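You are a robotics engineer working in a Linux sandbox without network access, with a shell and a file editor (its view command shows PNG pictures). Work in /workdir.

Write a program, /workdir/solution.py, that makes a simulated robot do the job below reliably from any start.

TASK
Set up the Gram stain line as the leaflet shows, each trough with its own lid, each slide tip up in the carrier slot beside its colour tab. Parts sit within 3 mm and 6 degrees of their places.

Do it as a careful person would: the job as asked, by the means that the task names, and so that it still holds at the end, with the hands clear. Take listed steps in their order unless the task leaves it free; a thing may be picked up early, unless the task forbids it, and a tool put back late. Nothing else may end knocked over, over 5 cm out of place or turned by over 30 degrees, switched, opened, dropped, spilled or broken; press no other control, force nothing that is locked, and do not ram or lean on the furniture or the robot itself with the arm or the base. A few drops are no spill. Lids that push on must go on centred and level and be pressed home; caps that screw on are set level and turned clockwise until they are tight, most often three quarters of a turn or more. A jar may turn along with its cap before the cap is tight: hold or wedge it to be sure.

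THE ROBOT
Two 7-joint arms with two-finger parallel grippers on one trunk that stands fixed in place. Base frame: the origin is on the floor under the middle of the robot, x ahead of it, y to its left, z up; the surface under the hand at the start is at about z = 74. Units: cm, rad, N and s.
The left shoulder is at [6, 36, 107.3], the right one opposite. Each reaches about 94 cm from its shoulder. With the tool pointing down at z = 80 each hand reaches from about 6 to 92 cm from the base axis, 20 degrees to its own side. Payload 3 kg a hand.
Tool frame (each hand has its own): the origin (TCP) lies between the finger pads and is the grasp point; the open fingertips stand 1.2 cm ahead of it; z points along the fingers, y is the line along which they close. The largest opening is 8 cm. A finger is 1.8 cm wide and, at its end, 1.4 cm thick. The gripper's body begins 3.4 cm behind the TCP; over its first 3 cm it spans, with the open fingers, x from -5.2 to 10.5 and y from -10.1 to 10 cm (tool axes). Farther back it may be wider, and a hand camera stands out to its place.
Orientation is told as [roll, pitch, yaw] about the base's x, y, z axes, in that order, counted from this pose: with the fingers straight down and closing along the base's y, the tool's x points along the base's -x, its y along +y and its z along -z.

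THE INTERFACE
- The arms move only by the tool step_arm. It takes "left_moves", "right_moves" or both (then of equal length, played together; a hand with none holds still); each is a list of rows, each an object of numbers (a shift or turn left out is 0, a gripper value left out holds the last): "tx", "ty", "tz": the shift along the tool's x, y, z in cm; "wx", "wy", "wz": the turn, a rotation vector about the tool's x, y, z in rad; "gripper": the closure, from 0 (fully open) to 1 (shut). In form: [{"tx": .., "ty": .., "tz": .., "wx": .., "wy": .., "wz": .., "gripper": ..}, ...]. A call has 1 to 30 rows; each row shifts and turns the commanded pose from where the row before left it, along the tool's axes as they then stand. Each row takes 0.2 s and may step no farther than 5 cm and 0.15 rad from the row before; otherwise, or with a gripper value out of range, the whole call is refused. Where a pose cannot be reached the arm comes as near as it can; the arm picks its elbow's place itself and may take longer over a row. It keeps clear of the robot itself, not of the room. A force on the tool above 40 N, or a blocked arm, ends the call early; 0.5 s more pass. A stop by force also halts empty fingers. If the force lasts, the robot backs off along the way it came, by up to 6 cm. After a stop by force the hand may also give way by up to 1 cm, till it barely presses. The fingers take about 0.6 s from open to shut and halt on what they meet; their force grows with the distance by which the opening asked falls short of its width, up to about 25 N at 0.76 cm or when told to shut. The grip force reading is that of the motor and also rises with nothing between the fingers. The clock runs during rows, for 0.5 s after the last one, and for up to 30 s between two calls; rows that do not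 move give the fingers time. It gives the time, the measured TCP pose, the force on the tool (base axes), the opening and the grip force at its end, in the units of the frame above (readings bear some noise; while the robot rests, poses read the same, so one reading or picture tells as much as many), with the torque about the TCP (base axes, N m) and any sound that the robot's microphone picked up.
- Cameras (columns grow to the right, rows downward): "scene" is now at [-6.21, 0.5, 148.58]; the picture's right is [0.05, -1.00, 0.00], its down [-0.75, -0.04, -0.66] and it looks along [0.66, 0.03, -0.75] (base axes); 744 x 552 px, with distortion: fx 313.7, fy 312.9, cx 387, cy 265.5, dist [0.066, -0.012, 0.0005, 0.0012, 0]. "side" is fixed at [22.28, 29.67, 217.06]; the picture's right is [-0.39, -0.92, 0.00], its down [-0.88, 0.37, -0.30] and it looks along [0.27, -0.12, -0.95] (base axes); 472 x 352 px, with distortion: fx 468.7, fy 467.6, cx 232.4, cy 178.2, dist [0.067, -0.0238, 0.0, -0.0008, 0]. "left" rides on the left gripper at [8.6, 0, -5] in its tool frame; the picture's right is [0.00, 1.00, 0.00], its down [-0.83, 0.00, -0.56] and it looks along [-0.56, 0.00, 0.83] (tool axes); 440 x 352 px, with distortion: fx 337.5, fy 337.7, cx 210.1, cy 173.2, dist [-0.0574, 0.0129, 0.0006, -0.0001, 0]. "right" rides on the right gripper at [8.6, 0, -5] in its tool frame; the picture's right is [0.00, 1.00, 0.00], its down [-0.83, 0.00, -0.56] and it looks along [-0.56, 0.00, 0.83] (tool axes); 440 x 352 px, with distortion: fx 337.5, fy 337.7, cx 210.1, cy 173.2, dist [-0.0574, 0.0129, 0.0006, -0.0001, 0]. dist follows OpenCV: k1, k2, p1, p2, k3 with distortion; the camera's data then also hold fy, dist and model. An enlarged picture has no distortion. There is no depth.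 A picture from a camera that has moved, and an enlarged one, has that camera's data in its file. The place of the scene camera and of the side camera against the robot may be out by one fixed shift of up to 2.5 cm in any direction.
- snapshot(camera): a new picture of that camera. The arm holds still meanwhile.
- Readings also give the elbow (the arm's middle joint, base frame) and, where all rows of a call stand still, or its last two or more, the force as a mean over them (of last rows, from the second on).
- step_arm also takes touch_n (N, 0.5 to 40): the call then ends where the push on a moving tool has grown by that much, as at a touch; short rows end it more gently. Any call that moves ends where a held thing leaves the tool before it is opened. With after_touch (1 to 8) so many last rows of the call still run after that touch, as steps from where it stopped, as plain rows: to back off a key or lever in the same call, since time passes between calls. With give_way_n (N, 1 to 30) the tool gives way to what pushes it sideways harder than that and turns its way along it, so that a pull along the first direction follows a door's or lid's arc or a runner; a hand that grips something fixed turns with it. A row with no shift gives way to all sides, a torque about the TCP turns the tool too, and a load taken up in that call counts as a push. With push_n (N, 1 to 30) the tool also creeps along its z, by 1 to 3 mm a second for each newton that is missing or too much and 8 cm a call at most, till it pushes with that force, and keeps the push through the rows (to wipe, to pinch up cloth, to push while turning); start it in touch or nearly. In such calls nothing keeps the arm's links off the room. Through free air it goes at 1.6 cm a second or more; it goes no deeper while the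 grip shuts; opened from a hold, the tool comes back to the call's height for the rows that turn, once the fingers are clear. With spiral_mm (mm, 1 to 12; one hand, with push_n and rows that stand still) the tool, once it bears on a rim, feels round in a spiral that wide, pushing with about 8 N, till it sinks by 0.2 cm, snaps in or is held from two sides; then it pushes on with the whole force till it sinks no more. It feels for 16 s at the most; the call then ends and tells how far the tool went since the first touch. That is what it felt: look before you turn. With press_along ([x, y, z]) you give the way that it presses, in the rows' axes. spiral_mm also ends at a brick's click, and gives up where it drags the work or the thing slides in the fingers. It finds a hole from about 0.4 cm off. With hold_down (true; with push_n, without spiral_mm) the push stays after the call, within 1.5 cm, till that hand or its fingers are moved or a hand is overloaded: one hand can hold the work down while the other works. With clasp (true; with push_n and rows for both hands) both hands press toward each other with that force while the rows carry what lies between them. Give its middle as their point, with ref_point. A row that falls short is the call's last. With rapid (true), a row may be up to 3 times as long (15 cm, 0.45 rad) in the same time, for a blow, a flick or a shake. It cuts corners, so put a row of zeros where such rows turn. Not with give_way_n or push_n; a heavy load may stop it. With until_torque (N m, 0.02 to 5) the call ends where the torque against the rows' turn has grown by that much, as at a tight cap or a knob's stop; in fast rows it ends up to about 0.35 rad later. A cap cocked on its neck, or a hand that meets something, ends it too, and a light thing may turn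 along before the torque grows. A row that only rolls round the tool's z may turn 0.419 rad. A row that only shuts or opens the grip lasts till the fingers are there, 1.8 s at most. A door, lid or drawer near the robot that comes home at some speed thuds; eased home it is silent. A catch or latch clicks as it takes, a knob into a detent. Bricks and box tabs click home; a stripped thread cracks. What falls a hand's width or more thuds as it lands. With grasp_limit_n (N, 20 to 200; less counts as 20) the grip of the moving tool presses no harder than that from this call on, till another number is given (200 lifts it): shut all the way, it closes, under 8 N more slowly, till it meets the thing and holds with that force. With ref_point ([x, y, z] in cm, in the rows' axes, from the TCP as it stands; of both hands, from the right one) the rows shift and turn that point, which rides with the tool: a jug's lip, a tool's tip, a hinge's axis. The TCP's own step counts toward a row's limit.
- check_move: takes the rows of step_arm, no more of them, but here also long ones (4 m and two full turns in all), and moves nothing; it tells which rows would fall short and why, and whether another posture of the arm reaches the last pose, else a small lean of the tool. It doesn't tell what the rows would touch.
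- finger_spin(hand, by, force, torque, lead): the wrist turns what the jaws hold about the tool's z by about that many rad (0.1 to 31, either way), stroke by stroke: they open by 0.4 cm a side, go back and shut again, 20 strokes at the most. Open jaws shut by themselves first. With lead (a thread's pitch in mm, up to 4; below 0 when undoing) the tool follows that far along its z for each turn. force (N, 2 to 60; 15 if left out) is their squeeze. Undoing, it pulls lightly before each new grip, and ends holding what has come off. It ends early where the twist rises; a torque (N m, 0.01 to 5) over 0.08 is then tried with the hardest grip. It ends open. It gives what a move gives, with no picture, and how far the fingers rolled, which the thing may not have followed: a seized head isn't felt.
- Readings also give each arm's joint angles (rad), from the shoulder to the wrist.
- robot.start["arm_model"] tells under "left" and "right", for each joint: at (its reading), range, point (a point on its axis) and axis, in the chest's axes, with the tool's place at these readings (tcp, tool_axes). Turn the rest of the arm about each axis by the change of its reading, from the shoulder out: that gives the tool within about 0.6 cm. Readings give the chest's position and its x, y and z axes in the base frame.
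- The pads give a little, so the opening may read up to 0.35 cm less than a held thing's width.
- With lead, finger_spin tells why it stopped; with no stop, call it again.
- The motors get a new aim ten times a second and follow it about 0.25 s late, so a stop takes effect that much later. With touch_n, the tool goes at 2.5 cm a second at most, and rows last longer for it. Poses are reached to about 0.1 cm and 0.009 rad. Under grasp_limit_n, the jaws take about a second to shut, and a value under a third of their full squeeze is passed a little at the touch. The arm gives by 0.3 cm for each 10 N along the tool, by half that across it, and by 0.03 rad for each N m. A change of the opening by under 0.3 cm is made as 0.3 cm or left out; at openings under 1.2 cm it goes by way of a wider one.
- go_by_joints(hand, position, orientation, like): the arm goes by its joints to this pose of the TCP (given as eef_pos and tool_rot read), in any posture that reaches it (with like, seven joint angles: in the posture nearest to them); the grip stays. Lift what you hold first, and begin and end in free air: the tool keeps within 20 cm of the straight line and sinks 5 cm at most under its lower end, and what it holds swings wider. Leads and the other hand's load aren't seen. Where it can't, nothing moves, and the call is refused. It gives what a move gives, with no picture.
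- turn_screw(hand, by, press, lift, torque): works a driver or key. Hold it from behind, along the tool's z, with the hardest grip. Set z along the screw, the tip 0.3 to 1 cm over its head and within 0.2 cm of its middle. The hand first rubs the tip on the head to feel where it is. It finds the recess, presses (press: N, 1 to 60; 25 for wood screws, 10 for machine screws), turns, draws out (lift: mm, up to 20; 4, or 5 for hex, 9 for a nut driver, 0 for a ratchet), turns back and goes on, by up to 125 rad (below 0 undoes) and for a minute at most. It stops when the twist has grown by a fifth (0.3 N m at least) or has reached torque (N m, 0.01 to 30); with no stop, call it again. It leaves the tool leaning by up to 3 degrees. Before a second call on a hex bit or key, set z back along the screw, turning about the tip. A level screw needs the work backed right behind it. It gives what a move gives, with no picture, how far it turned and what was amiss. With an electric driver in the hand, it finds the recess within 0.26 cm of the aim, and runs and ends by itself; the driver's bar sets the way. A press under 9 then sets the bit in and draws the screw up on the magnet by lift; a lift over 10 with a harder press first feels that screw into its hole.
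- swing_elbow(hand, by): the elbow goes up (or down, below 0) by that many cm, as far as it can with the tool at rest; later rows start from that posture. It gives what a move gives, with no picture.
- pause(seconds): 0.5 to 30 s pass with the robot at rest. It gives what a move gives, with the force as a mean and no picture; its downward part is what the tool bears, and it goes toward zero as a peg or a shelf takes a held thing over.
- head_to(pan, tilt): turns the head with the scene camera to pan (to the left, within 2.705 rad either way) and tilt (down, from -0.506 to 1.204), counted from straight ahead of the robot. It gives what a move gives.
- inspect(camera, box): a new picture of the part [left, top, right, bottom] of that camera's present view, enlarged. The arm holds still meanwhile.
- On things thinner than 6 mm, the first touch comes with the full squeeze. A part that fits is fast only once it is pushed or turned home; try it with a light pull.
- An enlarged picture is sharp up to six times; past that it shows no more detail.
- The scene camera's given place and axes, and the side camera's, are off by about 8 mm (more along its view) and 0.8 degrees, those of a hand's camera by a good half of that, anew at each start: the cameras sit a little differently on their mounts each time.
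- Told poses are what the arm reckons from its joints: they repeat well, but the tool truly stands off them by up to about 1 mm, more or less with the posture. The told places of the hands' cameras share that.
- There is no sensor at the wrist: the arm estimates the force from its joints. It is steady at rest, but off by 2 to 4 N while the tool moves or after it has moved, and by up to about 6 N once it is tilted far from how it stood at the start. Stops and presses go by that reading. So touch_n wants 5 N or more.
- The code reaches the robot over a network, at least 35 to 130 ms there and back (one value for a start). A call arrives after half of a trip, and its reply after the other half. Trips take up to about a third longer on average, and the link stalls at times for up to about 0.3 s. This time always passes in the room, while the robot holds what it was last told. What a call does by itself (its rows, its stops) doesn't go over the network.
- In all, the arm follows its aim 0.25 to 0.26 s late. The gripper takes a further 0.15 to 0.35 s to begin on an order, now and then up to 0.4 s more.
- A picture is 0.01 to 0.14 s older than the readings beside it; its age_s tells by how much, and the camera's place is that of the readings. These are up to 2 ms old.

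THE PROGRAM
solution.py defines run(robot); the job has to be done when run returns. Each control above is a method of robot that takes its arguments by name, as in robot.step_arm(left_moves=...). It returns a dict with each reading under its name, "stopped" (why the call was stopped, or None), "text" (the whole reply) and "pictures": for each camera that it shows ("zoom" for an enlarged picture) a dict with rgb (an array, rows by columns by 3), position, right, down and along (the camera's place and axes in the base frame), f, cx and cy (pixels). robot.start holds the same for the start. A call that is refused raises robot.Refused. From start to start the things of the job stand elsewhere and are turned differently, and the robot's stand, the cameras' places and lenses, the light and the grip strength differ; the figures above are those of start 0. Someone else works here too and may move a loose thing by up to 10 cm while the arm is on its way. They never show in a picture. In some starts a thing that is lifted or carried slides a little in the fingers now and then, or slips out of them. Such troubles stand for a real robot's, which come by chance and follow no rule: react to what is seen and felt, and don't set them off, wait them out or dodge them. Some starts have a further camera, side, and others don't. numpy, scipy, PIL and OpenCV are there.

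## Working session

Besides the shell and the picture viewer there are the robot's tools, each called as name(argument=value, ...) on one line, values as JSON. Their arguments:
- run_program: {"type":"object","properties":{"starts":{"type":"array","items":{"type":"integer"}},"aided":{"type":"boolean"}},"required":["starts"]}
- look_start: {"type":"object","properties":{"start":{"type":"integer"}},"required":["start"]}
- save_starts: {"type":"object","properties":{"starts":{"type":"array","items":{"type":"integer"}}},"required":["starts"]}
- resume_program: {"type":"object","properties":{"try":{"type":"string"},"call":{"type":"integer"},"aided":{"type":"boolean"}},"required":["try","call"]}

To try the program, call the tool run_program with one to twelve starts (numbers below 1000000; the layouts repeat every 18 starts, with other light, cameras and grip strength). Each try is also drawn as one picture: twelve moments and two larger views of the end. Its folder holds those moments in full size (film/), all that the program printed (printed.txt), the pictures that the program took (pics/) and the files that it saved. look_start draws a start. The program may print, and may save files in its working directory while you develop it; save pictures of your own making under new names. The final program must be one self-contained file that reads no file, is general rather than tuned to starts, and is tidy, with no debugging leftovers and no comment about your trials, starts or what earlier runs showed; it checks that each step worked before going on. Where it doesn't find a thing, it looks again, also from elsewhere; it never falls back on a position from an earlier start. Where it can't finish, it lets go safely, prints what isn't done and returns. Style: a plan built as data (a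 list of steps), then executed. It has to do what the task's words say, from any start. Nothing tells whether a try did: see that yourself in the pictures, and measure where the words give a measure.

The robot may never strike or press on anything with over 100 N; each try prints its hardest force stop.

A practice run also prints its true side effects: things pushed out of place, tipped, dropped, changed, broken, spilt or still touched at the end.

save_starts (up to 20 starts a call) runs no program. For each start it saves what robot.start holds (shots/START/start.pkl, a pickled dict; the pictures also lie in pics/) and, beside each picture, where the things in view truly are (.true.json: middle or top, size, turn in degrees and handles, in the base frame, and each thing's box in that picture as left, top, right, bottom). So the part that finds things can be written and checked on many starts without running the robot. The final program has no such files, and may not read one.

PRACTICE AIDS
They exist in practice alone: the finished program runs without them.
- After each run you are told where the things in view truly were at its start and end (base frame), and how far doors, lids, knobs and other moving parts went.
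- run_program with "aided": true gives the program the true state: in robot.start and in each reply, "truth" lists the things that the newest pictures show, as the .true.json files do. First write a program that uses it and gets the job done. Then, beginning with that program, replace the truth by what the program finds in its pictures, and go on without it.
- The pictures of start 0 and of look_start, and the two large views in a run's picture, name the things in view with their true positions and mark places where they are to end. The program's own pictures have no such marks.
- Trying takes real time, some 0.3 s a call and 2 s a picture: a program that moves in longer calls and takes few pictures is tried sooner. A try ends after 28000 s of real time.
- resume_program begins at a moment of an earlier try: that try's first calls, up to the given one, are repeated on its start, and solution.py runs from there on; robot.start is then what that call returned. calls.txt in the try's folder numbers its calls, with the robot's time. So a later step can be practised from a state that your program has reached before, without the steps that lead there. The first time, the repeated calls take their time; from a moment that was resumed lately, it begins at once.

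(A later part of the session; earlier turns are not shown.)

```bash
cd /workdir; ./build.sh final; md5sum solution.py; cat src/e_parts.py src/f_scene.py
```

```text
f083cb334f496d5bb5fa43741034144f  solution.py
# ---------------------------------------------------------------- the parts

HALF_TURN = flat(0, 0, 0, np.pi)
ON_END, ON_SIDE = pose(turn=(0, np.pi / 2, 0)), pose(turn=(np.pi / 2, 0, 0))
# An overturned lid lies on its knob, or on that and a long edge. One hand can turn it only as far as onto an edge.
LID_ON_BACK = [pose(turn=(roll, 0, 0)) for roll in (np.pi, 2.39, -2.39)]
LID_BRINKS = [pose(edge, turn) @ inv(pose(edge)) for edge, turn in (
    ((0, -2.4, 0), (0.9, 0, 0)), ((5.4, 0, 0), (0, 1.05, 0)), ((5.4, 0, 0), (0, 1.31, 0)))]

Grip = namedtuple("Grip", "tcp width cost")
# rescues: further grips, for a part that lies badly; entry: how deep the part sinks into its seat;
# room: how much wider than the part the fingers open; squeeze: their force limit.
Kind = namedtuple("Kind", "make_shape grips rescues entry room squeeze", defaults=(1.2, 200))


def top_grips(width, tips, offsets, yaw=0.0, cost=0.0):
    """Ways to take a part by two faces `width` apart, with the fingertips down to the height `tips` on it."""
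    result = []
    for offset, lean in itertools.product(offsets, (0, -0.1, 0.1, -0.2, 0.2, -0.3, 0.3, -0.42, 0.42)):
        tcp = tool_pose(offset, 0, tips + 1.2 * np.cos(lean) + 0.9 * abs(np.sin(lean)), 0, lean, yaw)
        result += [Grip(side @ tcp, width, cost + 0.1 * abs(offset)) for side in (np.eye(4), HALF_TURN)]
    return result


def box_grips(length, width, height, rolls=(np.eye(4), ON_SIDE)):
    """Ways to take a box that lies any way up, by two long faces, from all round their edges."""
    result = []
    for roll, angle in itertools.product(rolls, np.arange(24) * np.pi / 12):
        _, across, deep = np.abs(roll[:3, :3] @ (length, width, height))
        for x, z in itertools.product((-1, 0, 1), repeat=2):
            if x * np.sin(angle) + z * np.cos(angle) > 0.6 * np.hypot(x, z) + 0.01:
                tcp = pose((x * (length / 2 - 0.8), 0, z * max(deep / 2 - 0.8, 0.6)), (0, angle, 0)) @ DOWN
                result += [Grip(pose((0, 0, height / 2)) @ roll @ tcp @ side, across, 3 + 0.3 * abs(x))
                           for side in (np.eye(4), HALF_TURN)]
    return result


def wall_grips(height):
    """Ways to take an open box by an end wall, with one finger in its mouth."""
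    return [Grip(side @ pose((x, 0.35 * np.tan(lean), height - 0.6), (lean, 0, 0)) @ tool_pose(0, 0, 0, yaw=np.pi / 2),
                 0.3, 3) for x in (-5.25, 5.25) for lean in span(0.75, 0.15) for side in (np.eye(4), HALF_TURN)]


def knob_grips():
    """Ways to take a lid by the ends of its knob, from one long side."""
    return [Grip(side @ pose((0, y, 2.2), (np.pi / 2, 0, 0)) @ tool_pose(0, 0, 0, yaw=np.pi / 2), 3.6, 3 - y)
            for y in (-0.6, -1.0, -1.25, -1.45) for side in (np.eye(4), HALF_TURN)]


KINDS = {
    "trough": Kind(trough_shape, top_grips(4.8, 4.1, (0, -1.7, 1.7, -3.3, 3.3)),
                   box_grips(10.8, 4.8, 6.0) + wall_grips(6.0), RIM),
    "lid": Kind(lid_shape, top_grips(1.4, 1.25, (0, -0.8, 0.8)) + top_grips(3.6, 1.25, (0,), np.pi / 2, 0.8),
                box_grips(10.8, 4.8, 1.7, [np.eye(4)]) + knob_grips(), 0.7),
    "drip pan": Kind(pan_shape, top_grips(4.8, 1.35, (0, -3.3, 3.3)) + top_grips(0.3, 1.35, (-5.25, 5.25), np.pi / 2),
                     box_grips(10.8, 4.8, 2.2) + wall_grips(2.2) + top_grips(0.3, 1.7, (-5.25, 5.25), np.pi / 2), RIM),
    "carrier": Kind(carrier_shape,
                    top_grips(3.6, 2.2, (0, -2, 2, -4, 4)) + top_grips(3.6, 2.65, (0, -2, 2, -4, 4), cost=1),
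                    box_grips(9.9, 3.6, 3.4), 1.9, room=0.8),
    "slide": Kind(slide_shape, top_grips(2.6, 5.95, (0,)), [], 3.0, squeeze=20),
}

# The part of this kind and colour goes to `seat`, which is a pose on the rack, once `after` is in its place.
Step = namedtuple("Step", "kind colour seat after")


def make_plan(tab_colours):
    """The leaflet's steps. The slides go in from the far slot to the near one, each beside the tab of its colour."""
    stains = list(zip(("purple", "brown", "white", "red"), BAYS))
    return ([Step("trough", colour, flat(0, bay, 0), None) for colour, bay in stains]
            + [Step("lid", colour, flat(0, bay, 5.3), ("trough", colour)) for colour, bay in stains]
            + [Step("drip pan", "teal", flat(0, BAYS[4], 0), None),
               Step("carrier", "black", flat(0, BAYS[4], 0.3), ("drip pan", "teal"))]
            + [Step("slide", colour, flat(slot, BAYS[4], 0.7), ("carrier", "black"))
               for colour, slot in zip(tab_colours, SLOTS)])


class Part:
    """A loose part and its step of the plan. `place` is where it was last seen, and None while it is in a hand."""

    def __init__(self, step):
        self.step, self.kind = step, KINDS[step.kind]
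        self.name = f"{step.colour} {step.kind}"
        self.shape = self.kind.make_shape(step.colour)
        self.is_slide = step.kind == "slide"
        self.place = None
        self.lost = False
        self.seated = False
        self.tried = []
        # The ways in which it can lie on the bench, in the order of how much it takes to set it upright.
        turns = [np.eye(4)] if step.kind in ("lid", "slide") else [np.eye(4), ON_END, ON_SIDE, ON_SIDE @ ON_SIDE]
        self.rests = [self.grounded(turn @ inv(self.shape.middle)) for turn in turns]
        # The postures in which it is looked for, and the brinks from which it tips upright when it is let go.
        self.postures, self.brinks = self.rests[:3], []
        if step.kind == "lid":
            self.postures += [self.grounded(turn @ inv(self.shape.middle)) for turn in LID_ON_BACK]
            self.brinks = [self.grounded(brink @ side) for brink in LID_BRINKS for side in (np.eye(4), HALF_TURN)]

    def grounded(self, place):
        return raised(place, -lowest(self.shape, place))

    def doubt(self):
        """Notes that the part has to be looked for before anything more is done with it."""
        self.seated, self.lost = False, True

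    def nearest_rest(self, place):
        """The number of the rest that is most like a pose, and that rest turned end for end if need be."""
        options = [(number, rest @ side) for number, rest in enumerate(self.rests) for side in (np.eye(4), HALF_TURN)]
        return min(options, key=lambda option: tilt_of(place @ inv(option[1])))

    def flattened(self, place, level):
        """The pose laid quite flat on the bench, or None if it leans or is raised."""
        rest = self.nearest_rest(place)[1]
        spot = place @ inv(rest)
        if tilt_of(spot) < 0.05 and spot[2, 3] < level + 0.3:
            return flat(*spot[:2, 3], level, yaw_of(spot)) @ rest
        return None

    def refit(self, views, place):
        """Fits a pose anew, and returns it with its merit.

        The outline of a box does not tell which face is its top. The labels do, and the detail of a mouth or slots.
        """
        count, unseen = {"trough": (2, 0.02), "drip pan": (2, 0.02), "carrier": (4, 0.04)}.get(self.step.kind, (1, 0))
        rolls = [self.shape.middle @ pose(turn=(2 * np.pi * index / count, 0, 0)) @ inv(self.shape.middle)
                 for index in range(count)]
        finds = [align(views, self.shape, place @ roll, (0.3, 0.3, 0.3, 0.06, 0.06, 0.06), rounds)
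                 for roll in rolls for rounds in (0, 8)]
        return max(finds, key=lambda find: 0.15 * find[1] + (unevenness(views, self.shape, find[0]) or unseen))

    def pinches(self):
        """For a part that leans or is hemmed in: level grips all along it, and the rest in which they leave it."""
        roll = np.arctan2(*self.place[2, 1:3])
        level = self.shape.middle @ pose(turn=(-roll, 0, 0))
        points, grips = apply(inv(level), self.shape.points), []
        slant, breadth = max(zip(np.abs([np.cos(roll), np.sin(roll)]), self.shape.size[1:]))
        for tips in span(1.2, 0.3):
            across = points[points[:, 2] > tips + 0.2, 1]
            if len(across) and np.ptp(across) > slant * breadth - 0.05:
                between = level @ flat(0, (across.min() + across.max()) / 2, 0)
                grips += [grip._replace(tcp=between @ grip.tcp)
                          for grip in top_grips(np.ptp(across), tips, span(4.4, 0.4), cost=3 * tips)]
        return sorted(grips, key=lambda grip: grip.cost), self.grounded(inv(level))

    def hangings(self, seat):
        """The poses in which a part hangs on the rim of its seat, by an end or by a side."""
        entry, (length, width, _) = self.kind.entry, self.shape.size
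        return [seat @ pose((x * entry / 2, y * entry / 2, entry / 2), (y * entry / width, -x * entry / length, 0))
                for x, y in ((1, 0), (-1, 0), (0, 1), (0, -1)) if not self.is_slide]

    def fits(self, seat, place):
        """Whether a pose is as near to the seat as that of a part that sits in it."""
        error = inv(seat) @ turned_like(place, seat)
        play, lean = (0.4, 0.09) if self.is_slide or self.step.kind == "carrier" else (0.3, 0.04)
        return np.abs(error[:2, 3]).max() < play and abs(error[2, 3]) < 0.35 and tilt_of(error) < lean


def lowest(shape, place):
    return apply(place, shape.corners)[..., 2].min()


def highest(shape, place):
    return apply(place, shape.corners)[..., 2].max()


def turned_like(place, reference):
    """The pose, or the same turned end for end, whichever is more like the reference."""
    return place if place[:3, 0] @ reference[:3, 0] >= 0 else place @ HALF_TURN


# ---------------------------------------------------------------- the bench

TIP_COLOURS = ["white", "orange", "yellow", "blue", "pink", "green"]
# Views of the rack for a hand's camera: how far toward the hand's side it looks, distance, yaw and pitch.
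RACK_VIEWS = [(0, 44, 0, 0.1), (8, 24, 0, -0.35), (8, 24, 1.1, 0), (8, 24, 0, 0.4), (8, 24, -1.1, 0), (2, 19, 0, 0)]
# Points of bare bench and the middles of the patches in which parts are looked for, in the rack's frame.
BARE_BENCH = np.array([(x, y, -PLATE) for x in np.arange(-17, 10, 1.0) for y in np.arange(-45, 45, 1.0)
                       if x < -9 or x > 7 or abs(y) > 24])
PATCHES = [[(x, y) for x in (-11, 8, 27) for y in (side - 18, side, side + 18)] for side in (44, 0, -44)]


class Scene:
    """The robot, and what it knows of the bench."""

    def __init__(self, robot):
        self.robot = robot
        self.hands = [Hand(robot, "left"), Hand(robot, "right")]
        self.head = Camera()
        self.overview = robot.start["pictures"]["scene"]
        self.rack = self.stand = self.leaflet = None
        self.parts = {}

    def level(self):
        return self.rack[2, 3] - PLATE if self.rack is not None else BENCH_HEIGHT

    def things(self, without=None):
        """Shape and pose of all that is known to stand on the bench."""
        known = [(RACK, self.rack), (RACK_PLATE, self.rack), (STAND, self.stand), (LEAFLET, self.leaflet)]
        known += [(part.shape, part.place) for part in self.parts.values() if part is not without]
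        return [(shape, place) for shape, place in known if place is not None]

    def clearance(self, shape, place, without=None):
        return min([gap(shape, place, *thing) for thing in self.things(without)], default=3.0)

    def route(self, hand, start, end, load=None, held=None):
        """The two corners of the lowest way from start to end that passes clear over everything."""
        bodies = [(hand.shape(), np.eye(4))]
        floor = self.level() + 9
        if load is not None:
            bodies.append((load.shape, held))
            floor = 1 + max([highest(part.shape, part.place) for part in self.parts.values() if part is not load
                             and part.place is not None and not part.seated and not part.is_slide],
                            default=self.level() + 1)
        for rise in range(20):
            corners = [raised(tool, max(0, *(rise + floor - lowest(shape, tool @ offset) for shape, offset in bodies)))
                       for tool in (start, end)]
            if all(min(self.clearance(shape, tool @ offset, load), lowest(shape, tool @ offset) - self.level()) > 0.99
                   for tool in hand.leg(*corners, 2.0) for shape, offset in bodies):
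                break
        return corners

    def travel(self, hand, end, opening=None):
        """Takes an empty hand to a pose above the things, with the other hand out of its way."""
        self.park_all(but=hand)
        hand.move(self.route(hand, hand.aim, end) + [end], opening=opening)
        hand.raise_elbow()

    def park(self, hand):
        if hand.resting():
            return
        with suppress(Trouble):
            hand.move(self.route(hand, hand.aim, hand.rest) + [hand.rest], opening=FULL_OPENING)
            hand.raise_elbow()
        if hand.wound_up or not hand.resting():
            with suppress(Trouble):
                hand.move([at_height(hand.aim, max(hand.aim[2, 3], hand.rest[2, 3]))])
            hand.unwind()

    def park_all(self, but=None):
        for hand in self.hands:
            if hand is not but:
                self.park(hand)

    def look(self, hand):
        view = hand.camera.view(hand.picture())
        view.things = self.things() + [(Shape(finger_blocks(hand.opening)), hand.aim)]
        return view

    def zoom(self, points):
        """An enlarged picture from the head that holds these points."""
        whole = self.head.view(self.overview)
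        pixels = whole.project(points)
        low = pixels.min(0).clip(0, whole.size - 41)
        high = pixels.max(0).clip(low + 40, whole.size - 1)
        return self.robot.inspect(camera="scene", box=[int(edge) for edge in (*low, *high)])["pictures"]["zoom"]

    def watch(self, frame, half_x, half_y, height):
        """A view from the head of the space that stands on this rectangle."""
        box = list(itertools.product((-half_x, half_x), (-half_y, half_y), (0, height)))
        view = self.head.view(self.zoom(apply(frame, box)))
        view.things = self.things()
        return view

    def turn_head(self, pan):
        self.robot.head_to(pan=float(pan), tilt=self.robot.start["head pan, tilt"][1])
        self.overview = self.robot.snapshot(camera="scene")["pictures"]["scene"]

    def find_rack(self):
        """Finds the rack roughly with the head, which turns from side to side if need be, and then faces it."""
        for pan in (0, 0.6, -0.6):
            self.turn_head(pan)
            middle = flat(0, 0, 0, pan) @ flat(55, 0, BENCH_HEIGHT + PLATE)
            self.head.balance(self.overview, apply(middle @ flat(10, 0, 0), BARE_BENCH))
            place, score = match(self.head.view(self.overview), RACK, pose(middle[:3, 3]), 35, span(0.5, 0.05), 0.3)
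            self.head.balance(self.overview, apply(place, BARE_BENCH))
            view = self.watch(place, 14, 30, 2)
            place, score = match(view, RACK, place, 9, span(0.06, 0.015), 0.25)
            if score * settle(view, RACK, place, (1.5, 1.5, 1.5, 0.015, 0.015, 0.03), (8, 6, 4, 3, 2))[1] > 0.15:
                self.rack = place
                self.turn_head(np.arctan2(place[1, 3], place[0, 3]))
                return
        raise Trouble("the rack was not found")

    def calibrate(self, hand, first):
        """Finds how a hand's camera sits, from several views of the rack. The first hand also places the rack."""
        pictures = []
        for aside, distance, yaw, pitch in RACK_VIEWS:
            tool = hand.facing(apply(self.rack, (0, aside * hand.side, 0)), distance, yaw_of(self.rack) + yaw, pitch)
            if np.isfinite(hand.strain(tool)) and hand.can_follow([tool]):
                self.travel(hand, tool)
                pictures.append(hand.picture())
                if len(pictures) == 1:
                    hand.camera.balance(pictures[0], apply(self.rack, BARE_BENCH))
                    if first:
                        self.rack = match(hand.camera.view(pictures[0]), RACK, self.rack, 9, span(0.06, 0.015), 0.25)[0]
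                        hand.camera.balance(pictures[0], apply(self.rack, BARE_BENCH))
        views = [hand.camera.view(picture) for picture in pictures]
        for view in views:
            view.things = [(Shape(finger_blocks(hand.opening)), view.told @ inv(CAMERA_MOUNT))]
        rack_spread = (1.5, 1.5, 0.1, 0.02) if first else (0.15, 0.15, 0.05, 0.003)
        sights = [(view, RACK, lambda v, view=view: (view.told @ nudge(v), self.rack @ flat(*v[6:]))) for view in views]
        values, shares = fit(sights, (0.5, 0.5, 0.6, 0.012, 0.012, 0.012, *rack_spread), (16, 10, 6, 4, 3, 2))
        if len(views) < 3 or np.median(shares) < 0.5:
            raise Trouble(f"the {hand.name} camera could not be calibrated")
        hand.camera.correction = nudge(values)
        if first:
            self.rack = self.rack @ flat(*values[6:])
        self.park(hand)

    def calibrate_head(self):
        view = self.watch(self.rack, 16, 30, 2)
        apparent = match(view, RACK, self.rack, 9, span(0.06, 0.015), 0.25)[0]
        rough = inv(view.told) @ self.rack @ inv(apparent) @ view.told
        view.pose = view.told @ rough
        values, _ = fit([(view, RACK, lambda v: (view.told @ rough @ nudge(v), self.rack))],
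                        (1.5, 1.5, 1.5, 0.015, 0.015, 0.015), (6, 4, 3, 2))
        self.head.correction = rough @ nudge(values)
        self.head.balance(self.overview, apply(self.rack, BARE_BENCH))

    def find_leaflet(self):
        """Finds the leaflet, so that the hands can keep clear of it."""
        behind = at_height(self.rack @ flat(24, 0, 0), self.level())
        view = self.watch(behind @ flat(4, 0, 0), 20, 36, 24)
        leaflet, score = match(view, LEAFLET, behind @ LEAFLET_LEAN, 18, span(0.4, 0.05), 0.8)
        if score > 0.3:
            self.leaflet = track(view, LEAFLET, leaflet, (0.8, 0.8, 0, 0, 0.02, 0.04), leaflet @ inv(LEAFLET_LEAN))[0]

    def find_stand(self):
        """Finds the slide stand, with the head or else a hand. Returns the colours of the tabs and of the slides."""
        behind = at_height(self.rack @ flat(14, 0, 0), self.level())
        dots = np.array(list(itertools.product((-0.2, 0, 0.2), (-0.6, 0, 0.6))))
        tabs = [apply(self.rack, [(x + a, TAB_ROW + b, 1.0) for a, b in dots]) for x in SLOTS]
        for view in itertools.chain([self.watch(behind @ flat(-4, 0, 0), 14, 27, 8)],
                                    self.peer(apply(behind, (-6, -3, 2)), 48, (-0.6, 0.6, 0))):
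            stand = match(view, STAND, behind, 10, span(0.3, 0.03), 0.3)[0]
            stand, share = settle(view, STAND, stand, (0.4, 0.4, 0, 0, 0, 0.02), (6, 4, 2))
            tips = [apply(stand, [(0, y + b, SLIDE_FOOT + 6.5 + a) for a, b in dots]) for y in HOLDERS]
            colours, likenesses = zip(*(read_colours(view, patches, TIP_COLOURS) for patches in (tabs, tips)))
            if min(share, *likenesses) > 0.25:
                self.stand = stand
                return colours
        raise Trouble("the slide stand or the colour tabs could not be made out")

    def regions(self):
        return [[at_height(self.rack @ flat(x, y, 0), self.level()) for x, y in patches] for patches in PATCHES]

    def survey(self):
        """Looks over the whole bench with the head for the parts, as they stand at first."""
        regions = [(self.watch(middles[4], 30, 30, 6), middles) for middles in self.regions()]
        for part in self.parts.values():
            if part.place is None:
                finds = []
                for view, middles in regions:
                    view.things = self.things()
                    finds.append(search(view, part.shape, middles, 10))
                place, merit = max(finds, key=lambda find: find[1])
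                part.lost = merit < 0.3
                part.place = None if part.lost else place

    def peer(self, target, distance, turns):
        """Yields views of a point from the nearer hand's camera, with the wrist turned this far from its easy yaw."""
        hand = min(self.hands, key=lambda hand: np.linalg.norm(hand.shoulder - target))
        self.park_all(but=hand)
        for turn in turns:
            for pitch in (0, -0.3, 0.3):
                tool = hand.facing(target, distance, hand.easy_yaw(pose(target)) + turn, pitch)
                if (np.isfinite(hand.strain(tool)) and self.clearance(gripper_shape(FULL_OPENING), tool) > 2
                        and hand.can_follow([tool])):
                    self.travel(hand, tool, FULL_OPENING)
                    yield self.look(hand)
                    break

    def outlooks(self, part):
        """Yields views in which to look for a part, each with the middles of the patches to be searched in it."""
        if part.place is not None:
            self.park_all()
            middle = flat(*part.place[:2, 3], self.level())
            yield self.watch(middle, 20, 20, 8), [middle @ flat(x, y, 0) for x in (-6, 6) for y in (-6, 6)]
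        for middles in self.regions():
            self.park_all()
            yield self.watch(middles[4], 30, 30, 6), middles
        for middles in self.regions():
            for view in self.peer(middles[1][:3, 3] + (10, 0, 0), 48, (0,)):
                yield view, middles

    def examine(self, part, lead, guesses):
        """Looks from all round at the place of a lead, to tell how a part lies there. Returns its pose, or None."""
        shape, target = part.shape, (lead @ part.shape.middle)[:3, 3]
        views = list(self.peer(target, 25, (-2, -0.7, 0.7, 2)))
        for view in views:
            view.things = [thing for thing in view.things if thing[0] is not shape]
        return self.identify(views, part, target, guesses) if len(views) > 1 else None

    def identify(self, views, part, target, guesses):
        """Finds the pose of a part that may lie any way up, and lean on other things."""
        shape = part.shape
        finds = [align(views, shape, guess, (0.3, 0.3, 0.3, 0.03, 0.03, 0.03)) for guess in guesses]
        for rest in part.postures if not part.is_slide and max(merit for _, merit in finds) < 0.8 else ():
            spot = flat(*target[:2], self.level()) @ rest
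            leads = [match(view, shape, raised(spot, height), 8, span(1.5, 0.2), 0.4, wary)[0]
                     for view in views for height, wary in ((0, True), (1.6, True), (1.6, False), (7, True))]
            leads.sort(key=lambda lead: -sum(rate(view, shape, lead, lead[None], 8)[0] for view in views))
            finds += [align(views, shape, lead, (0.6, 0.6, 0.6, 0.2, 0.2, 0.12), 10) for lead in leads[:2]]
        place, merit = max(finds, key=lambda find: find[1])
        for again in range(4):
            place, merit = part.refit(views, place)
            if again and not 0.3 < merit < 0.8:
                break
        # An open trough has much the same outline as one with its lid on.
        covering = part.step.kind == "lid" and place[2, 3] > self.level() + 5
        return place if merit > (0.8 if covering else 0.55) else None

    def find_again(self, part, seat):
        """Looks for a part near where it was last, then over the whole bench. Returns its pose."""
        tried = []
        for lead in self.leads(part, seat):
            if all(apart(lead, other) > 4 for other in tried):
                tried.append(lead)
                guesses = [guess for guess in (lead, part.place, seat) if guess is not None and apart(lead, guess) < 6]
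                place = self.examine(part, lead, guesses)
                if place is not None:
                    flattened = part.flattened(place, self.level())
                    return place if flattened is None else flattened
        raise Trouble("it was not found")

    def leads(self, part, seat):
        """Yields rough poses at which a lost part may be, the likeliest first."""
        last = [] if part.place is None else [part.place]
        if part.is_slide or last and apart(part.place, seat) < 2:
            yield from last + [seat]
        for view, middles in self.outlooks(part) if not part.is_slide else ():
            view.things = self.things(part)
            place, score = max((match(view, part.shape, middle @ rest, 10, span(1.5, 0.25), 0.5)
                                for middle in middles for rest in part.rests[:3]), key=lambda found: found[1])
            if score > 0.3:
                yield place
            yield from last
            last = []
```

```bash
cd /workdir; cat src/a_head.py src/b_shapes.py src/d_hand.py
```

```text
"""Sets up the Gram stain line: troughs, lids, drip pan, carrier and slides, in the leaflet's order.

Lengths are in cm, angles in rad, and poses are 4 x 4 matrices. Every part is found by fitting the
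outline of its shape to a picture. The rack serves as the target that calibrates the cameras.
"""
import heapq
import itertools
from collections import Counter, namedtuple
from contextlib import suppress
from functools import lru_cache

import cv2
import numpy as np
from scipy.optimize import linear_sum_assignment
from scipy.spatial.transform import Rotation


# ---------------------------------------------------------------- poses

def pose(shift=(0, 0, 0), turn=(0, 0, 0)):
    """The pose with this position and this rotation vector."""
    result = np.eye(4)
    result[:3, :3] = cv2.Rodrigues(np.array(turn, float))[0]
    result[:3, 3] = shift
    return result


def flat(x, y, z, yaw=0.0):
    return pose((x, y, z), (0, 0, yaw))


def nudge(six):
    return pose(six[:3], six[3:6])


def inv(frame):
    result = np.eye(4)
    result[:3, :3] = frame[:3, :3].T
    result[:3, 3] = -frame[:3, :3].T @ frame[:3, 3]
    return result


def apply(frame, points):
    return np.asarray(points, float) @ frame[:3, :3].T + frame[:3, 3]


def turn_of(frame):
    return Rotation.from_matrix(frame[:3, :3]).as_rotvec()


def yaw_of(frame):
    return float(np.arctan2(frame[1, 0], frame[0, 0]))


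def tilt_of(frame):
    return float(np.arctan2(np.hypot(*frame[:2, 2]), frame[2, 2]))


def wrap(angle, period=2 * np.pi):
    return (angle + period / 2) % period - period / 2


def raised(frame, height):
    return pose((0, 0, height)) @ frame


def at_height(frame, height):
    return raised(frame, height - frame[2, 3])


def apart(first, second):
    """The level distance between two poses."""
    return float(np.linalg.norm(first[:2, 3] - second[:2, 3]))


def unit(vectors):
    return vectors / (np.linalg.norm(vectors, axis=-1, keepdims=True) + 1e-12)


def ramp(values, zero, one):
    return np.clip((values - zero) / (one - zero), 0, 1)


def span(half, step):
    count = int(round(half / step))
    return np.arange(-count, count + 1) * step


# ---------------------------------------------------------------- shapes

Block = namedtuple("Block", "low high colour upright_radius level_radius", defaults=(None, 0.0, 0.0))


def block(length, width, bottom, top, colour=None, x=0.0, y=0.0, radii=(0.0, 0.0)):
    return Block(np.array([x - length / 2, y - width / 2, bottom]),
                 np.array([x + length / 2, y + width / 2, top]), colour, *radii)


class Shape:
    """A thing made of blocks, with points strung along the edges of the blocks that have a colour.

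    A part also shows its creases in a picture, and the rim of its mouth, which is a hollow block.
    """

    def __init__(self, blocks, spacing=0.25, creased=False, mouth=None):
        self.blocks, self.creased = blocks, creased
        self.lows = np.array([b.low for b in blocks])
        self.highs = np.array([b.high for b in blocks])
        self.colours = np.array([b.colour or "" for b in blocks])
        self.colour = blocks[-1].colour
        self.size = self.highs.max(0) - self.lows.min(0)
        self.middle = pose((self.highs.max(0) + self.lows.min(0)) / 2)
        self.corners = np.array([list(itertools.product(*zip(b.low, b.high))) for b in blocks])
        rows = []
        for b in blocks + ([mouth] if mouth else []):
            for axis, ends in itertools.product(range(3), itertools.product((-1, 1), repeat=2)):
                trim = max(b.upright_radius, 0.15)
                length = b.high[axis] - b.low[axis] - 2 * trim
                if b.colour is None or length < 0.3:
                    continue
                normals = np.delete(np.eye(3), axis, 0) * np.array(ends)[:, None]
                middle = (b.low + b.high) / 2 + normals.sum(0) * (b.high - b.low) / 2
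                radius = b.upright_radius if axis == 2 else b.level_radius
                if b is mouth and normals[1, 2] < 1:
                    continue
                if b is mouth:
                    normals[0] = normals[1]
                count, along, edge = int(np.ceil(length / spacing)), np.eye(3)[axis], len(rows)
                for offset in ((np.arange(count) + 0.5) / count - 0.5) * length:
                    rows.append((middle + offset * along, along, *normals, radius, b.colour, edge))
        if rows:
            self.points, self.alongs, self.firsts, self.seconds, self.radii, self.tints, self.edges = map(
                np.array, zip(*rows))

    def cast(self, eye, targets, grow=0.0):
        """For the rays from the eye through the targets: how far on (1 = the target) they first hit, and what."""
        rays = (targets - eye)[:, None, :] + 1e-9
        near, far = (self.lows - grow - eye) / rays, (self.highs + grow - eye) / rays
        enter, leave = np.minimum(near, far).max(2), np.maximum(near, far).min(2)
        enter = np.where((enter < leave) & (enter > 0), enter, np.inf)
        return enter.min(1), enter.argmin(1)

    def distance(self, points):
        """The least distance between the blocks and points given in the shape's frame."""
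        beyond = np.maximum(self.lows - points[:, None], points[:, None] - self.highs).clip(0)
        return float(np.sqrt((beyond ** 2).sum(2).min()))


def gap(shape, place, other, other_place, enough=3.0):
    """The distance between two shapes, up to `enough`. The edges of the second one must bear points."""
    relative = inv(place) @ other_place
    corners = apply(relative, other.corners).reshape(-1, 3)
    if max((corners.min(0) - shape.highs.max(0)).max(), (shape.lows.min(0) - corners.max(0)).max()) > enough:
        return enough
    return min(enough, shape.distance(np.vstack([corners, apply(relative, other.points)])),
               other.distance(apply(inv(relative), shape.corners).reshape(-1, 3)))


# The frame of a thing lies in the middle of its underside; that of the rack on the floor of its middle bay.
BENCH_HEIGHT = 74.0
PLATE = 0.5
RIM = 1.12
BAYS = [7.6 * (2 - index) for index in range(5)]
TAB_ROW = -20.1
SLOTS = [1.5 * (2.5 - index) for index in range(6)]
HOLDERS = [5.6 * (2.5 - index) for index in range(6)]
SLIDE_FOOT = 0.8
CHAMFER = 1.46


def rack_shape():
    blocks = [block(9.52, 3.34, 0, 1.0, "black", y=TAB_ROW)]
    for y, side in itertools.product(BAYS, (-1, 1)):
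        for bottom, top, wall in ((0, RIM - 0.3, 0.44), (RIM - 0.3, RIM, 0.32)):
            blocks.append(block(11.75, wall, bottom, top, "black", y=y + side * (5.76 - wall) / 2))
            blocks.append(block(wall, 5.76, bottom, top, "black", x=side * (11.75 - wall) / 2, y=y))
    return Shape(blocks, 0.6)


def trough_shape(colour):
    labels = [block(0.02, 3.86, 3.33, 4.53, "label", x=x) for x in (-5.42, 5.42) if colour != "white"]
    return Shape(labels + [block(10.8, 4.8, 0, 6.0, colour, radii=(0.42, 0.1))], creased=True,
                 mouth=block(10.2, 4.2, 0.3, 5.97, colour))


def pan_shape(colour):
    return Shape([block(10.8, 4.8, 0, 2.2, colour, radii=(0.32, 0.1))], creased=True,
                 mouth=block(10.2, 4.2, 0.3, 2.17, colour))


def carrier_shape(colour):
    return Shape([block(9.9, 3.6, 0, 3.4, colour)], creased=True)


def lid_shape(colour):
    return Shape([block(10.1, 4.1, 0, 0.7, colour), block(10.8, 4.8, 0.7, 1.0, colour, radii=(0.1, 0.07)),
                  block(3.6, 1.4, 1.0, 2.6, colour, radii=(0.1, 0.07))], creased=True)


def slide_shape(colour):
    return Shape([block(0.1, 2.6, 0, 5.4, "glass"), block(0.1, 2.6, 5.4, 7.6, colour)], 0.12)


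def finger_blocks(opening):
    taper = ((1.4, -0.9, 1.2), (1.8, -1.7, -0.9), (2.25, -2.6, -1.7), (2.7, -3.4, -2.6))
    return [block(1.8, thickness, back, front, y=side * (opening + thickness) / 2)
            for side in (-1, 1) for thickness, back, front in taper]


RACK = rack_shape()
RACK_PLATE = Shape([block(14.2, 40.7, -PLATE, -0.1, "white", x=-0.7, y=-1.35)], 1.0)
STAND = Shape([block(3.25, 34.7, 0, 0.3, "white")] + [block(2.25, 3.6, 0.3, 2.4, "white", y=y) for y in HOLDERS], 0.4)
LEAFLET = Shape([block(0.3, 42, 0, 30, "paper")], 1.0)
LEAFLET_LEAN = pose(turn=(0, 0.52, 0))
# The gripper without its fingers, in the tool's frame: body, cable block, camera and wrist.
PALM = Shape([block(4.1, 20.4, -11, -3.4), block(3.2, 3.6, -8.3, -4.4, x=-3.6),
              block(9.1, 2.8, -8.2, -4.7, x=6.55), block(10, 10, -22, -11)])


# ---------------------------------------------------------------- moving

DOWN = pose(turn=(0, np.pi, 0))
CAMERA_MOUNT = pose((8.615, 0, -5), (0, -0.5968, 0)) @ flat(0, 0, 0, np.pi / 2)
FULL_OPENING = 8.0
TOUCH = 7.0
MOST_LEAN = 1.12


class Trouble(Exception):
    """Something did not go as it should."""


class Slip(Trouble):
    """The load has left the hand."""


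def tool_pose(x, y, z, roll=0.0, pitch=0.0, yaw=0.0):
    return pose((x, y, z), Rotation.from_euler("xyz", (roll, pitch, yaw)).as_rotvec()) @ DOWN


def leaning_pose(coordinates):
    """The tool pose with these coordinates: its position, its lean about x and y, and its twist about its own axis."""
    return pose(coordinates[:3], (*coordinates[3:5], 0)) @ flat(0, 0, 0, coordinates[5]) @ DOWN


def backed(tool, distance):
    return tool @ pose((0, 0, -distance))


def closure(opening):
    return float(np.clip(1 - opening / FULL_OPENING, 0, 1))


def rows_between(poses):
    steps = [inv(before) @ after for before, after in zip(poses, poses[1:])]
    return [dict(zip(("tx", "ty", "tz", "wx", "wy", "wz"), map(float, (*step[:3, 3], *turn_of(step)))))
            for step in steps]


@lru_cache(maxsize=None)
def gripper_shape(opening):
    return Shape(PALM.blocks + finger_blocks(opening))


class Camera:
    """What is known about one camera: how it sits on its mount and how it shows the bench."""

    def __init__(self):
        self.correction = np.eye(4)
        self.bench_colour = np.ones(3)

    def view(self, picture):
        return View(picture, self.correction, self.bench_colour)

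    def balance(self, picture, points):
        """Takes the prevailing light colour at these points for that of the bench."""
        view = View(picture, self.correction, np.ones(3))
        pixels = view.project(points)
        colours = view.sample(pixels, 1.5)[view.contains(pixels)]
        if len(colours) < 20:
            return
        chosen = colours[colours.sum(1) >= np.median(colours.sum(1))]
        for tolerance in (0.5, 0.25, 0.15):
            off = contrast(colours / np.median(chosen, 0).clip(1), np.ones(3))
            chosen = colours[off <= max(tolerance, np.quantile(off, 0.2))]
        self.bench_colour = chosen.mean(0).clip(1)


class Hand:
    """One arm with its gripper and camera.

    `aim` is the pose that the tool was last sent to, and `refuge` where its load is put down after a trouble.
    """

    def __init__(self, robot, name):
        self.robot, self.name = robot, name
        self.side = 1 if name == "left" else -1
        self.shoulder = np.add(robot.start["chest position"], robot.start["arm_model"][name]["point"][0])
        self.rest = tool_pose(self.shoulder[0] + 26, self.shoulder[1] + 14 * self.side, BENCH_HEIGHT + 30)
        self.camera = Camera()
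        self.load = self.held = self.refuge = None
        self.read(robot.start)
        self.aim = self.measured

    def read(self, reply):
        self.measured = tool_pose(*reply[self.name + "_eef_pos"], *reply[self.name + "_tool_rot"])
        self.opening = reply[self.name + "_opening"]
        self.elbow = np.array(reply[self.name + "_elbow"])
        self.wound_up = np.abs(reply[self.name + "_joint angles"])[[0, 2]].max() > 1.6

    def resting(self):
        return np.linalg.norm(self.aim - self.rest) < 1

    def shape(self):
        return gripper_shape(round(self.opening, 1))

    def easy_yaw(self, tool):
        """The yaw at which the wrist stands in the middle of its range."""
        x, y = tool[:2, 3] - self.shoulder[:2]
        return np.arctan2(y, x) - self.side * np.pi / 4

    def coordinates(self, tool):
        """The coordinates of a tool pose, with the twist in the wrist's range."""
        upright, easy = tool @ DOWN, self.easy_yaw(tool)
        lean = tilt_of(upright) * unit(np.array([-upright[1, 2], upright[0, 2]]))
        return np.array([*tool[:3, 3], *lean, easy + wrap(yaw_of(pose(turn=(*-lean, 0)) @ upright) - easy)])

    def strain(self, tool):
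        """How awkward a tool pose is for the arm: 0 if it is easy, infinite if it is out of reach."""
        if -tool[2, 2] < np.cos(MOST_LEAN):
            return np.inf
        flange = tool[:3, 3] - 20.7 * tool[:3, 2] - self.shoulder
        along = flange @ tool[:3, 2]
        stretch = np.hypot(along, np.linalg.norm(flange - along * tool[:3, 2]) - 8.8)
        across = -self.side * tool[1, 3] - 0.9 * (tool[0, 3] - 30)
        if stretch > 70.5 or across > 25:
            return np.inf
        twist = abs(self.coordinates(tool)[5] - self.easy_yaw(tool))
        return np.inf if twist > 2.6 else float(
            1.5 * ramp(stretch, 66, 70.5) + 2 * ramp(stretch, 28, 18) + 3 * ramp(across, 10, 25)
            + 1.5 * ramp(twist, 1.6, 2.6) + 1.5 * tilt_of(tool @ DOWN))

    def effort(self, tool):
        """The strain of taking or leaving something with this tool pose."""
        strain = self.strain(tool)
        return max(strain, self.strain(raised(tool, 8))) if np.isfinite(strain) else strain

    def reaches(self, place):
        return np.isfinite(self.effort(tool_pose(*raised(place, 5)[:3, 3], yaw=self.easy_yaw(place))))

    def leg(self, start, end, stride):
        """The poses along a straight way that begins and ends gently and never winds the wrist past its range."""
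        first, last = self.coordinates(start), self.coordinates(end)
        length = max(np.linalg.norm((last - first)[:3]) / stride, np.linalg.norm((last - first)[3:]) / 0.125)
        if length < 0.002:
            return []
        count = int(np.ceil(length)) + 2
        speeds = np.minimum(np.arange(1, count + 1), np.arange(count, 0, -1)).clip(max=3)
        return [leaning_pose(first + share * (last - first)) for share in np.cumsum(speeds) / speeds.sum()]

    def can_follow(self, waypoints):
        """Asks the robot whether the arm could go through the waypoints."""
        legs = [self.leg(start, end, 6) for start, end in zip([self.aim] + waypoints, waypoints)]
        skip = sum(map(len, legs)) // (30 - len(legs)) + 1
        poses = [self.aim] + [tool for leg in legs for tool in leg[::-skip][::-1]] + waypoints[-1:]
        return "fall short" not in self.robot.check_move(**{self.name + "_moves": rows_between(poses)})["text"]

    def unwind(self):
        """Brings an arm that is caught in an awkward posture to its rest, joint by joint."""
        self.read(self.robot.go_by_joints(hand=self.name, position=self.rest[:3, 3].tolist(), orientation=[0, 0, 0],
                                          like=self.robot.start[self.name + "_joint angles"]))
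        self.aim = self.measured

    def play(self, poses, opening=None, **options):
        """Takes the tool through the poses. Returns whether a touch ended that."""
        rows = rows_between([self.aim] + poses)
        if opening is not None:
            rows[0]["gripper"] = closure(opening)
        reply = self.robot.step_arm(**{self.name + "_moves": rows}, **options)
        self.read(reply)
        miss = inv(poses[-1]) @ self.measured
        short = max(np.linalg.norm(miss[:3, 3]), 15 * np.linalg.norm(turn_of(miss)))
        self.aim = self.measured if reply["stopped"] or short > 0.6 else poses[-1]
        if reply["stopped"] and "left the tool" in reply["stopped"]:
            raise Slip(f"it slipped out of the {self.name} hand")
        if reply["stopped"] and "touch_n" in options:
            return True
        if reply["stopped"] or short > 1.5:
            raise Trouble(f"the {self.name} arm was stopped or fell short ({reply['stopped']})")
        return False

    def move(self, waypoints, stride=4.5, opening=None):
        """Goes through the waypoints in free air."""
        queue, start = [], self.aim
        for waypoint in waypoints:
            way, start = self.leg(start, waypoint, stride), waypoint
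            if queue and len(queue) + len(way) > 29:
                self.play(queue, opening)
                queue = []
            queue += way
            while len(queue) > 29:
                self.play(queue[:29], opening)
                queue = queue[29:]
        self.play(queue + [start], opening)

    def feel(self, waypoints, stride=0.5, touch=TOUCH):
        """Goes slowly through the waypoints. Returns whether it met something on the way."""
        corners, poses = [self.coordinates(tool) for tool in [self.aim] + waypoints], []
        for first, last in zip(corners, corners[1:]):
            count = int(max(np.linalg.norm((last - first)[:3]) / stride, np.linalg.norm((last - first)[3:]) / 0.04)) + 1
            poses += [leaning_pose(first + share * (last - first)) for share in np.arange(1, count + 1) / count]
        return any(self.play(poses[index:index + 30], touch_n=touch) for index in range(0, len(poses), 30))

    def feel_round(self):
        """Presses the load down lightly and feels in a spiral for the way in."""
        self.read(self.robot.step_arm(**{self.name + "_moves": [{}, {}]}, push_n=10, spiral_mm=5,
                                      press_along=[-float(share) for share in self.aim[2, :3]]))
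        self.aim = self.measured

    def raise_elbow(self):
        """The elbow drifts to one side as the arm works, till a joint runs out of range. This swings it up again."""
        ahead, elbow = unit((backed(self.aim, 20.7)[:3, 3] - self.shoulder)[:2]), self.elbow - self.shoulder
        if abs(ahead[0] * elbow[1] - ahead[1] * elbow[0]) > 8:
            self.read(self.robot.swing_elbow(hand=self.name, by=40))

    def grip(self, opening, **options):
        self.read(self.robot.step_arm(**{self.name + "_moves": [{"gripper": closure(opening)}]}, **options))

    def picture(self):
        """A picture from the hand's camera. Its pose also tells that of the tool, more finely than the readings."""
        picture = self.robot.snapshot(camera=self.name)["pictures"][self.name]
        self.aim = camera_pose(picture) @ inv(CAMERA_MOUNT)
        return picture

    def facing(self, target, distance, yaw, pitch):
        """The tool pose from which the camera looks straight at a point."""
        tool = tool_pose(0, 0, 0, 0, pitch, yaw)
        return pose(target - apply(tool @ CAMERA_MOUNT, (0, 0, distance))) @ tool
```

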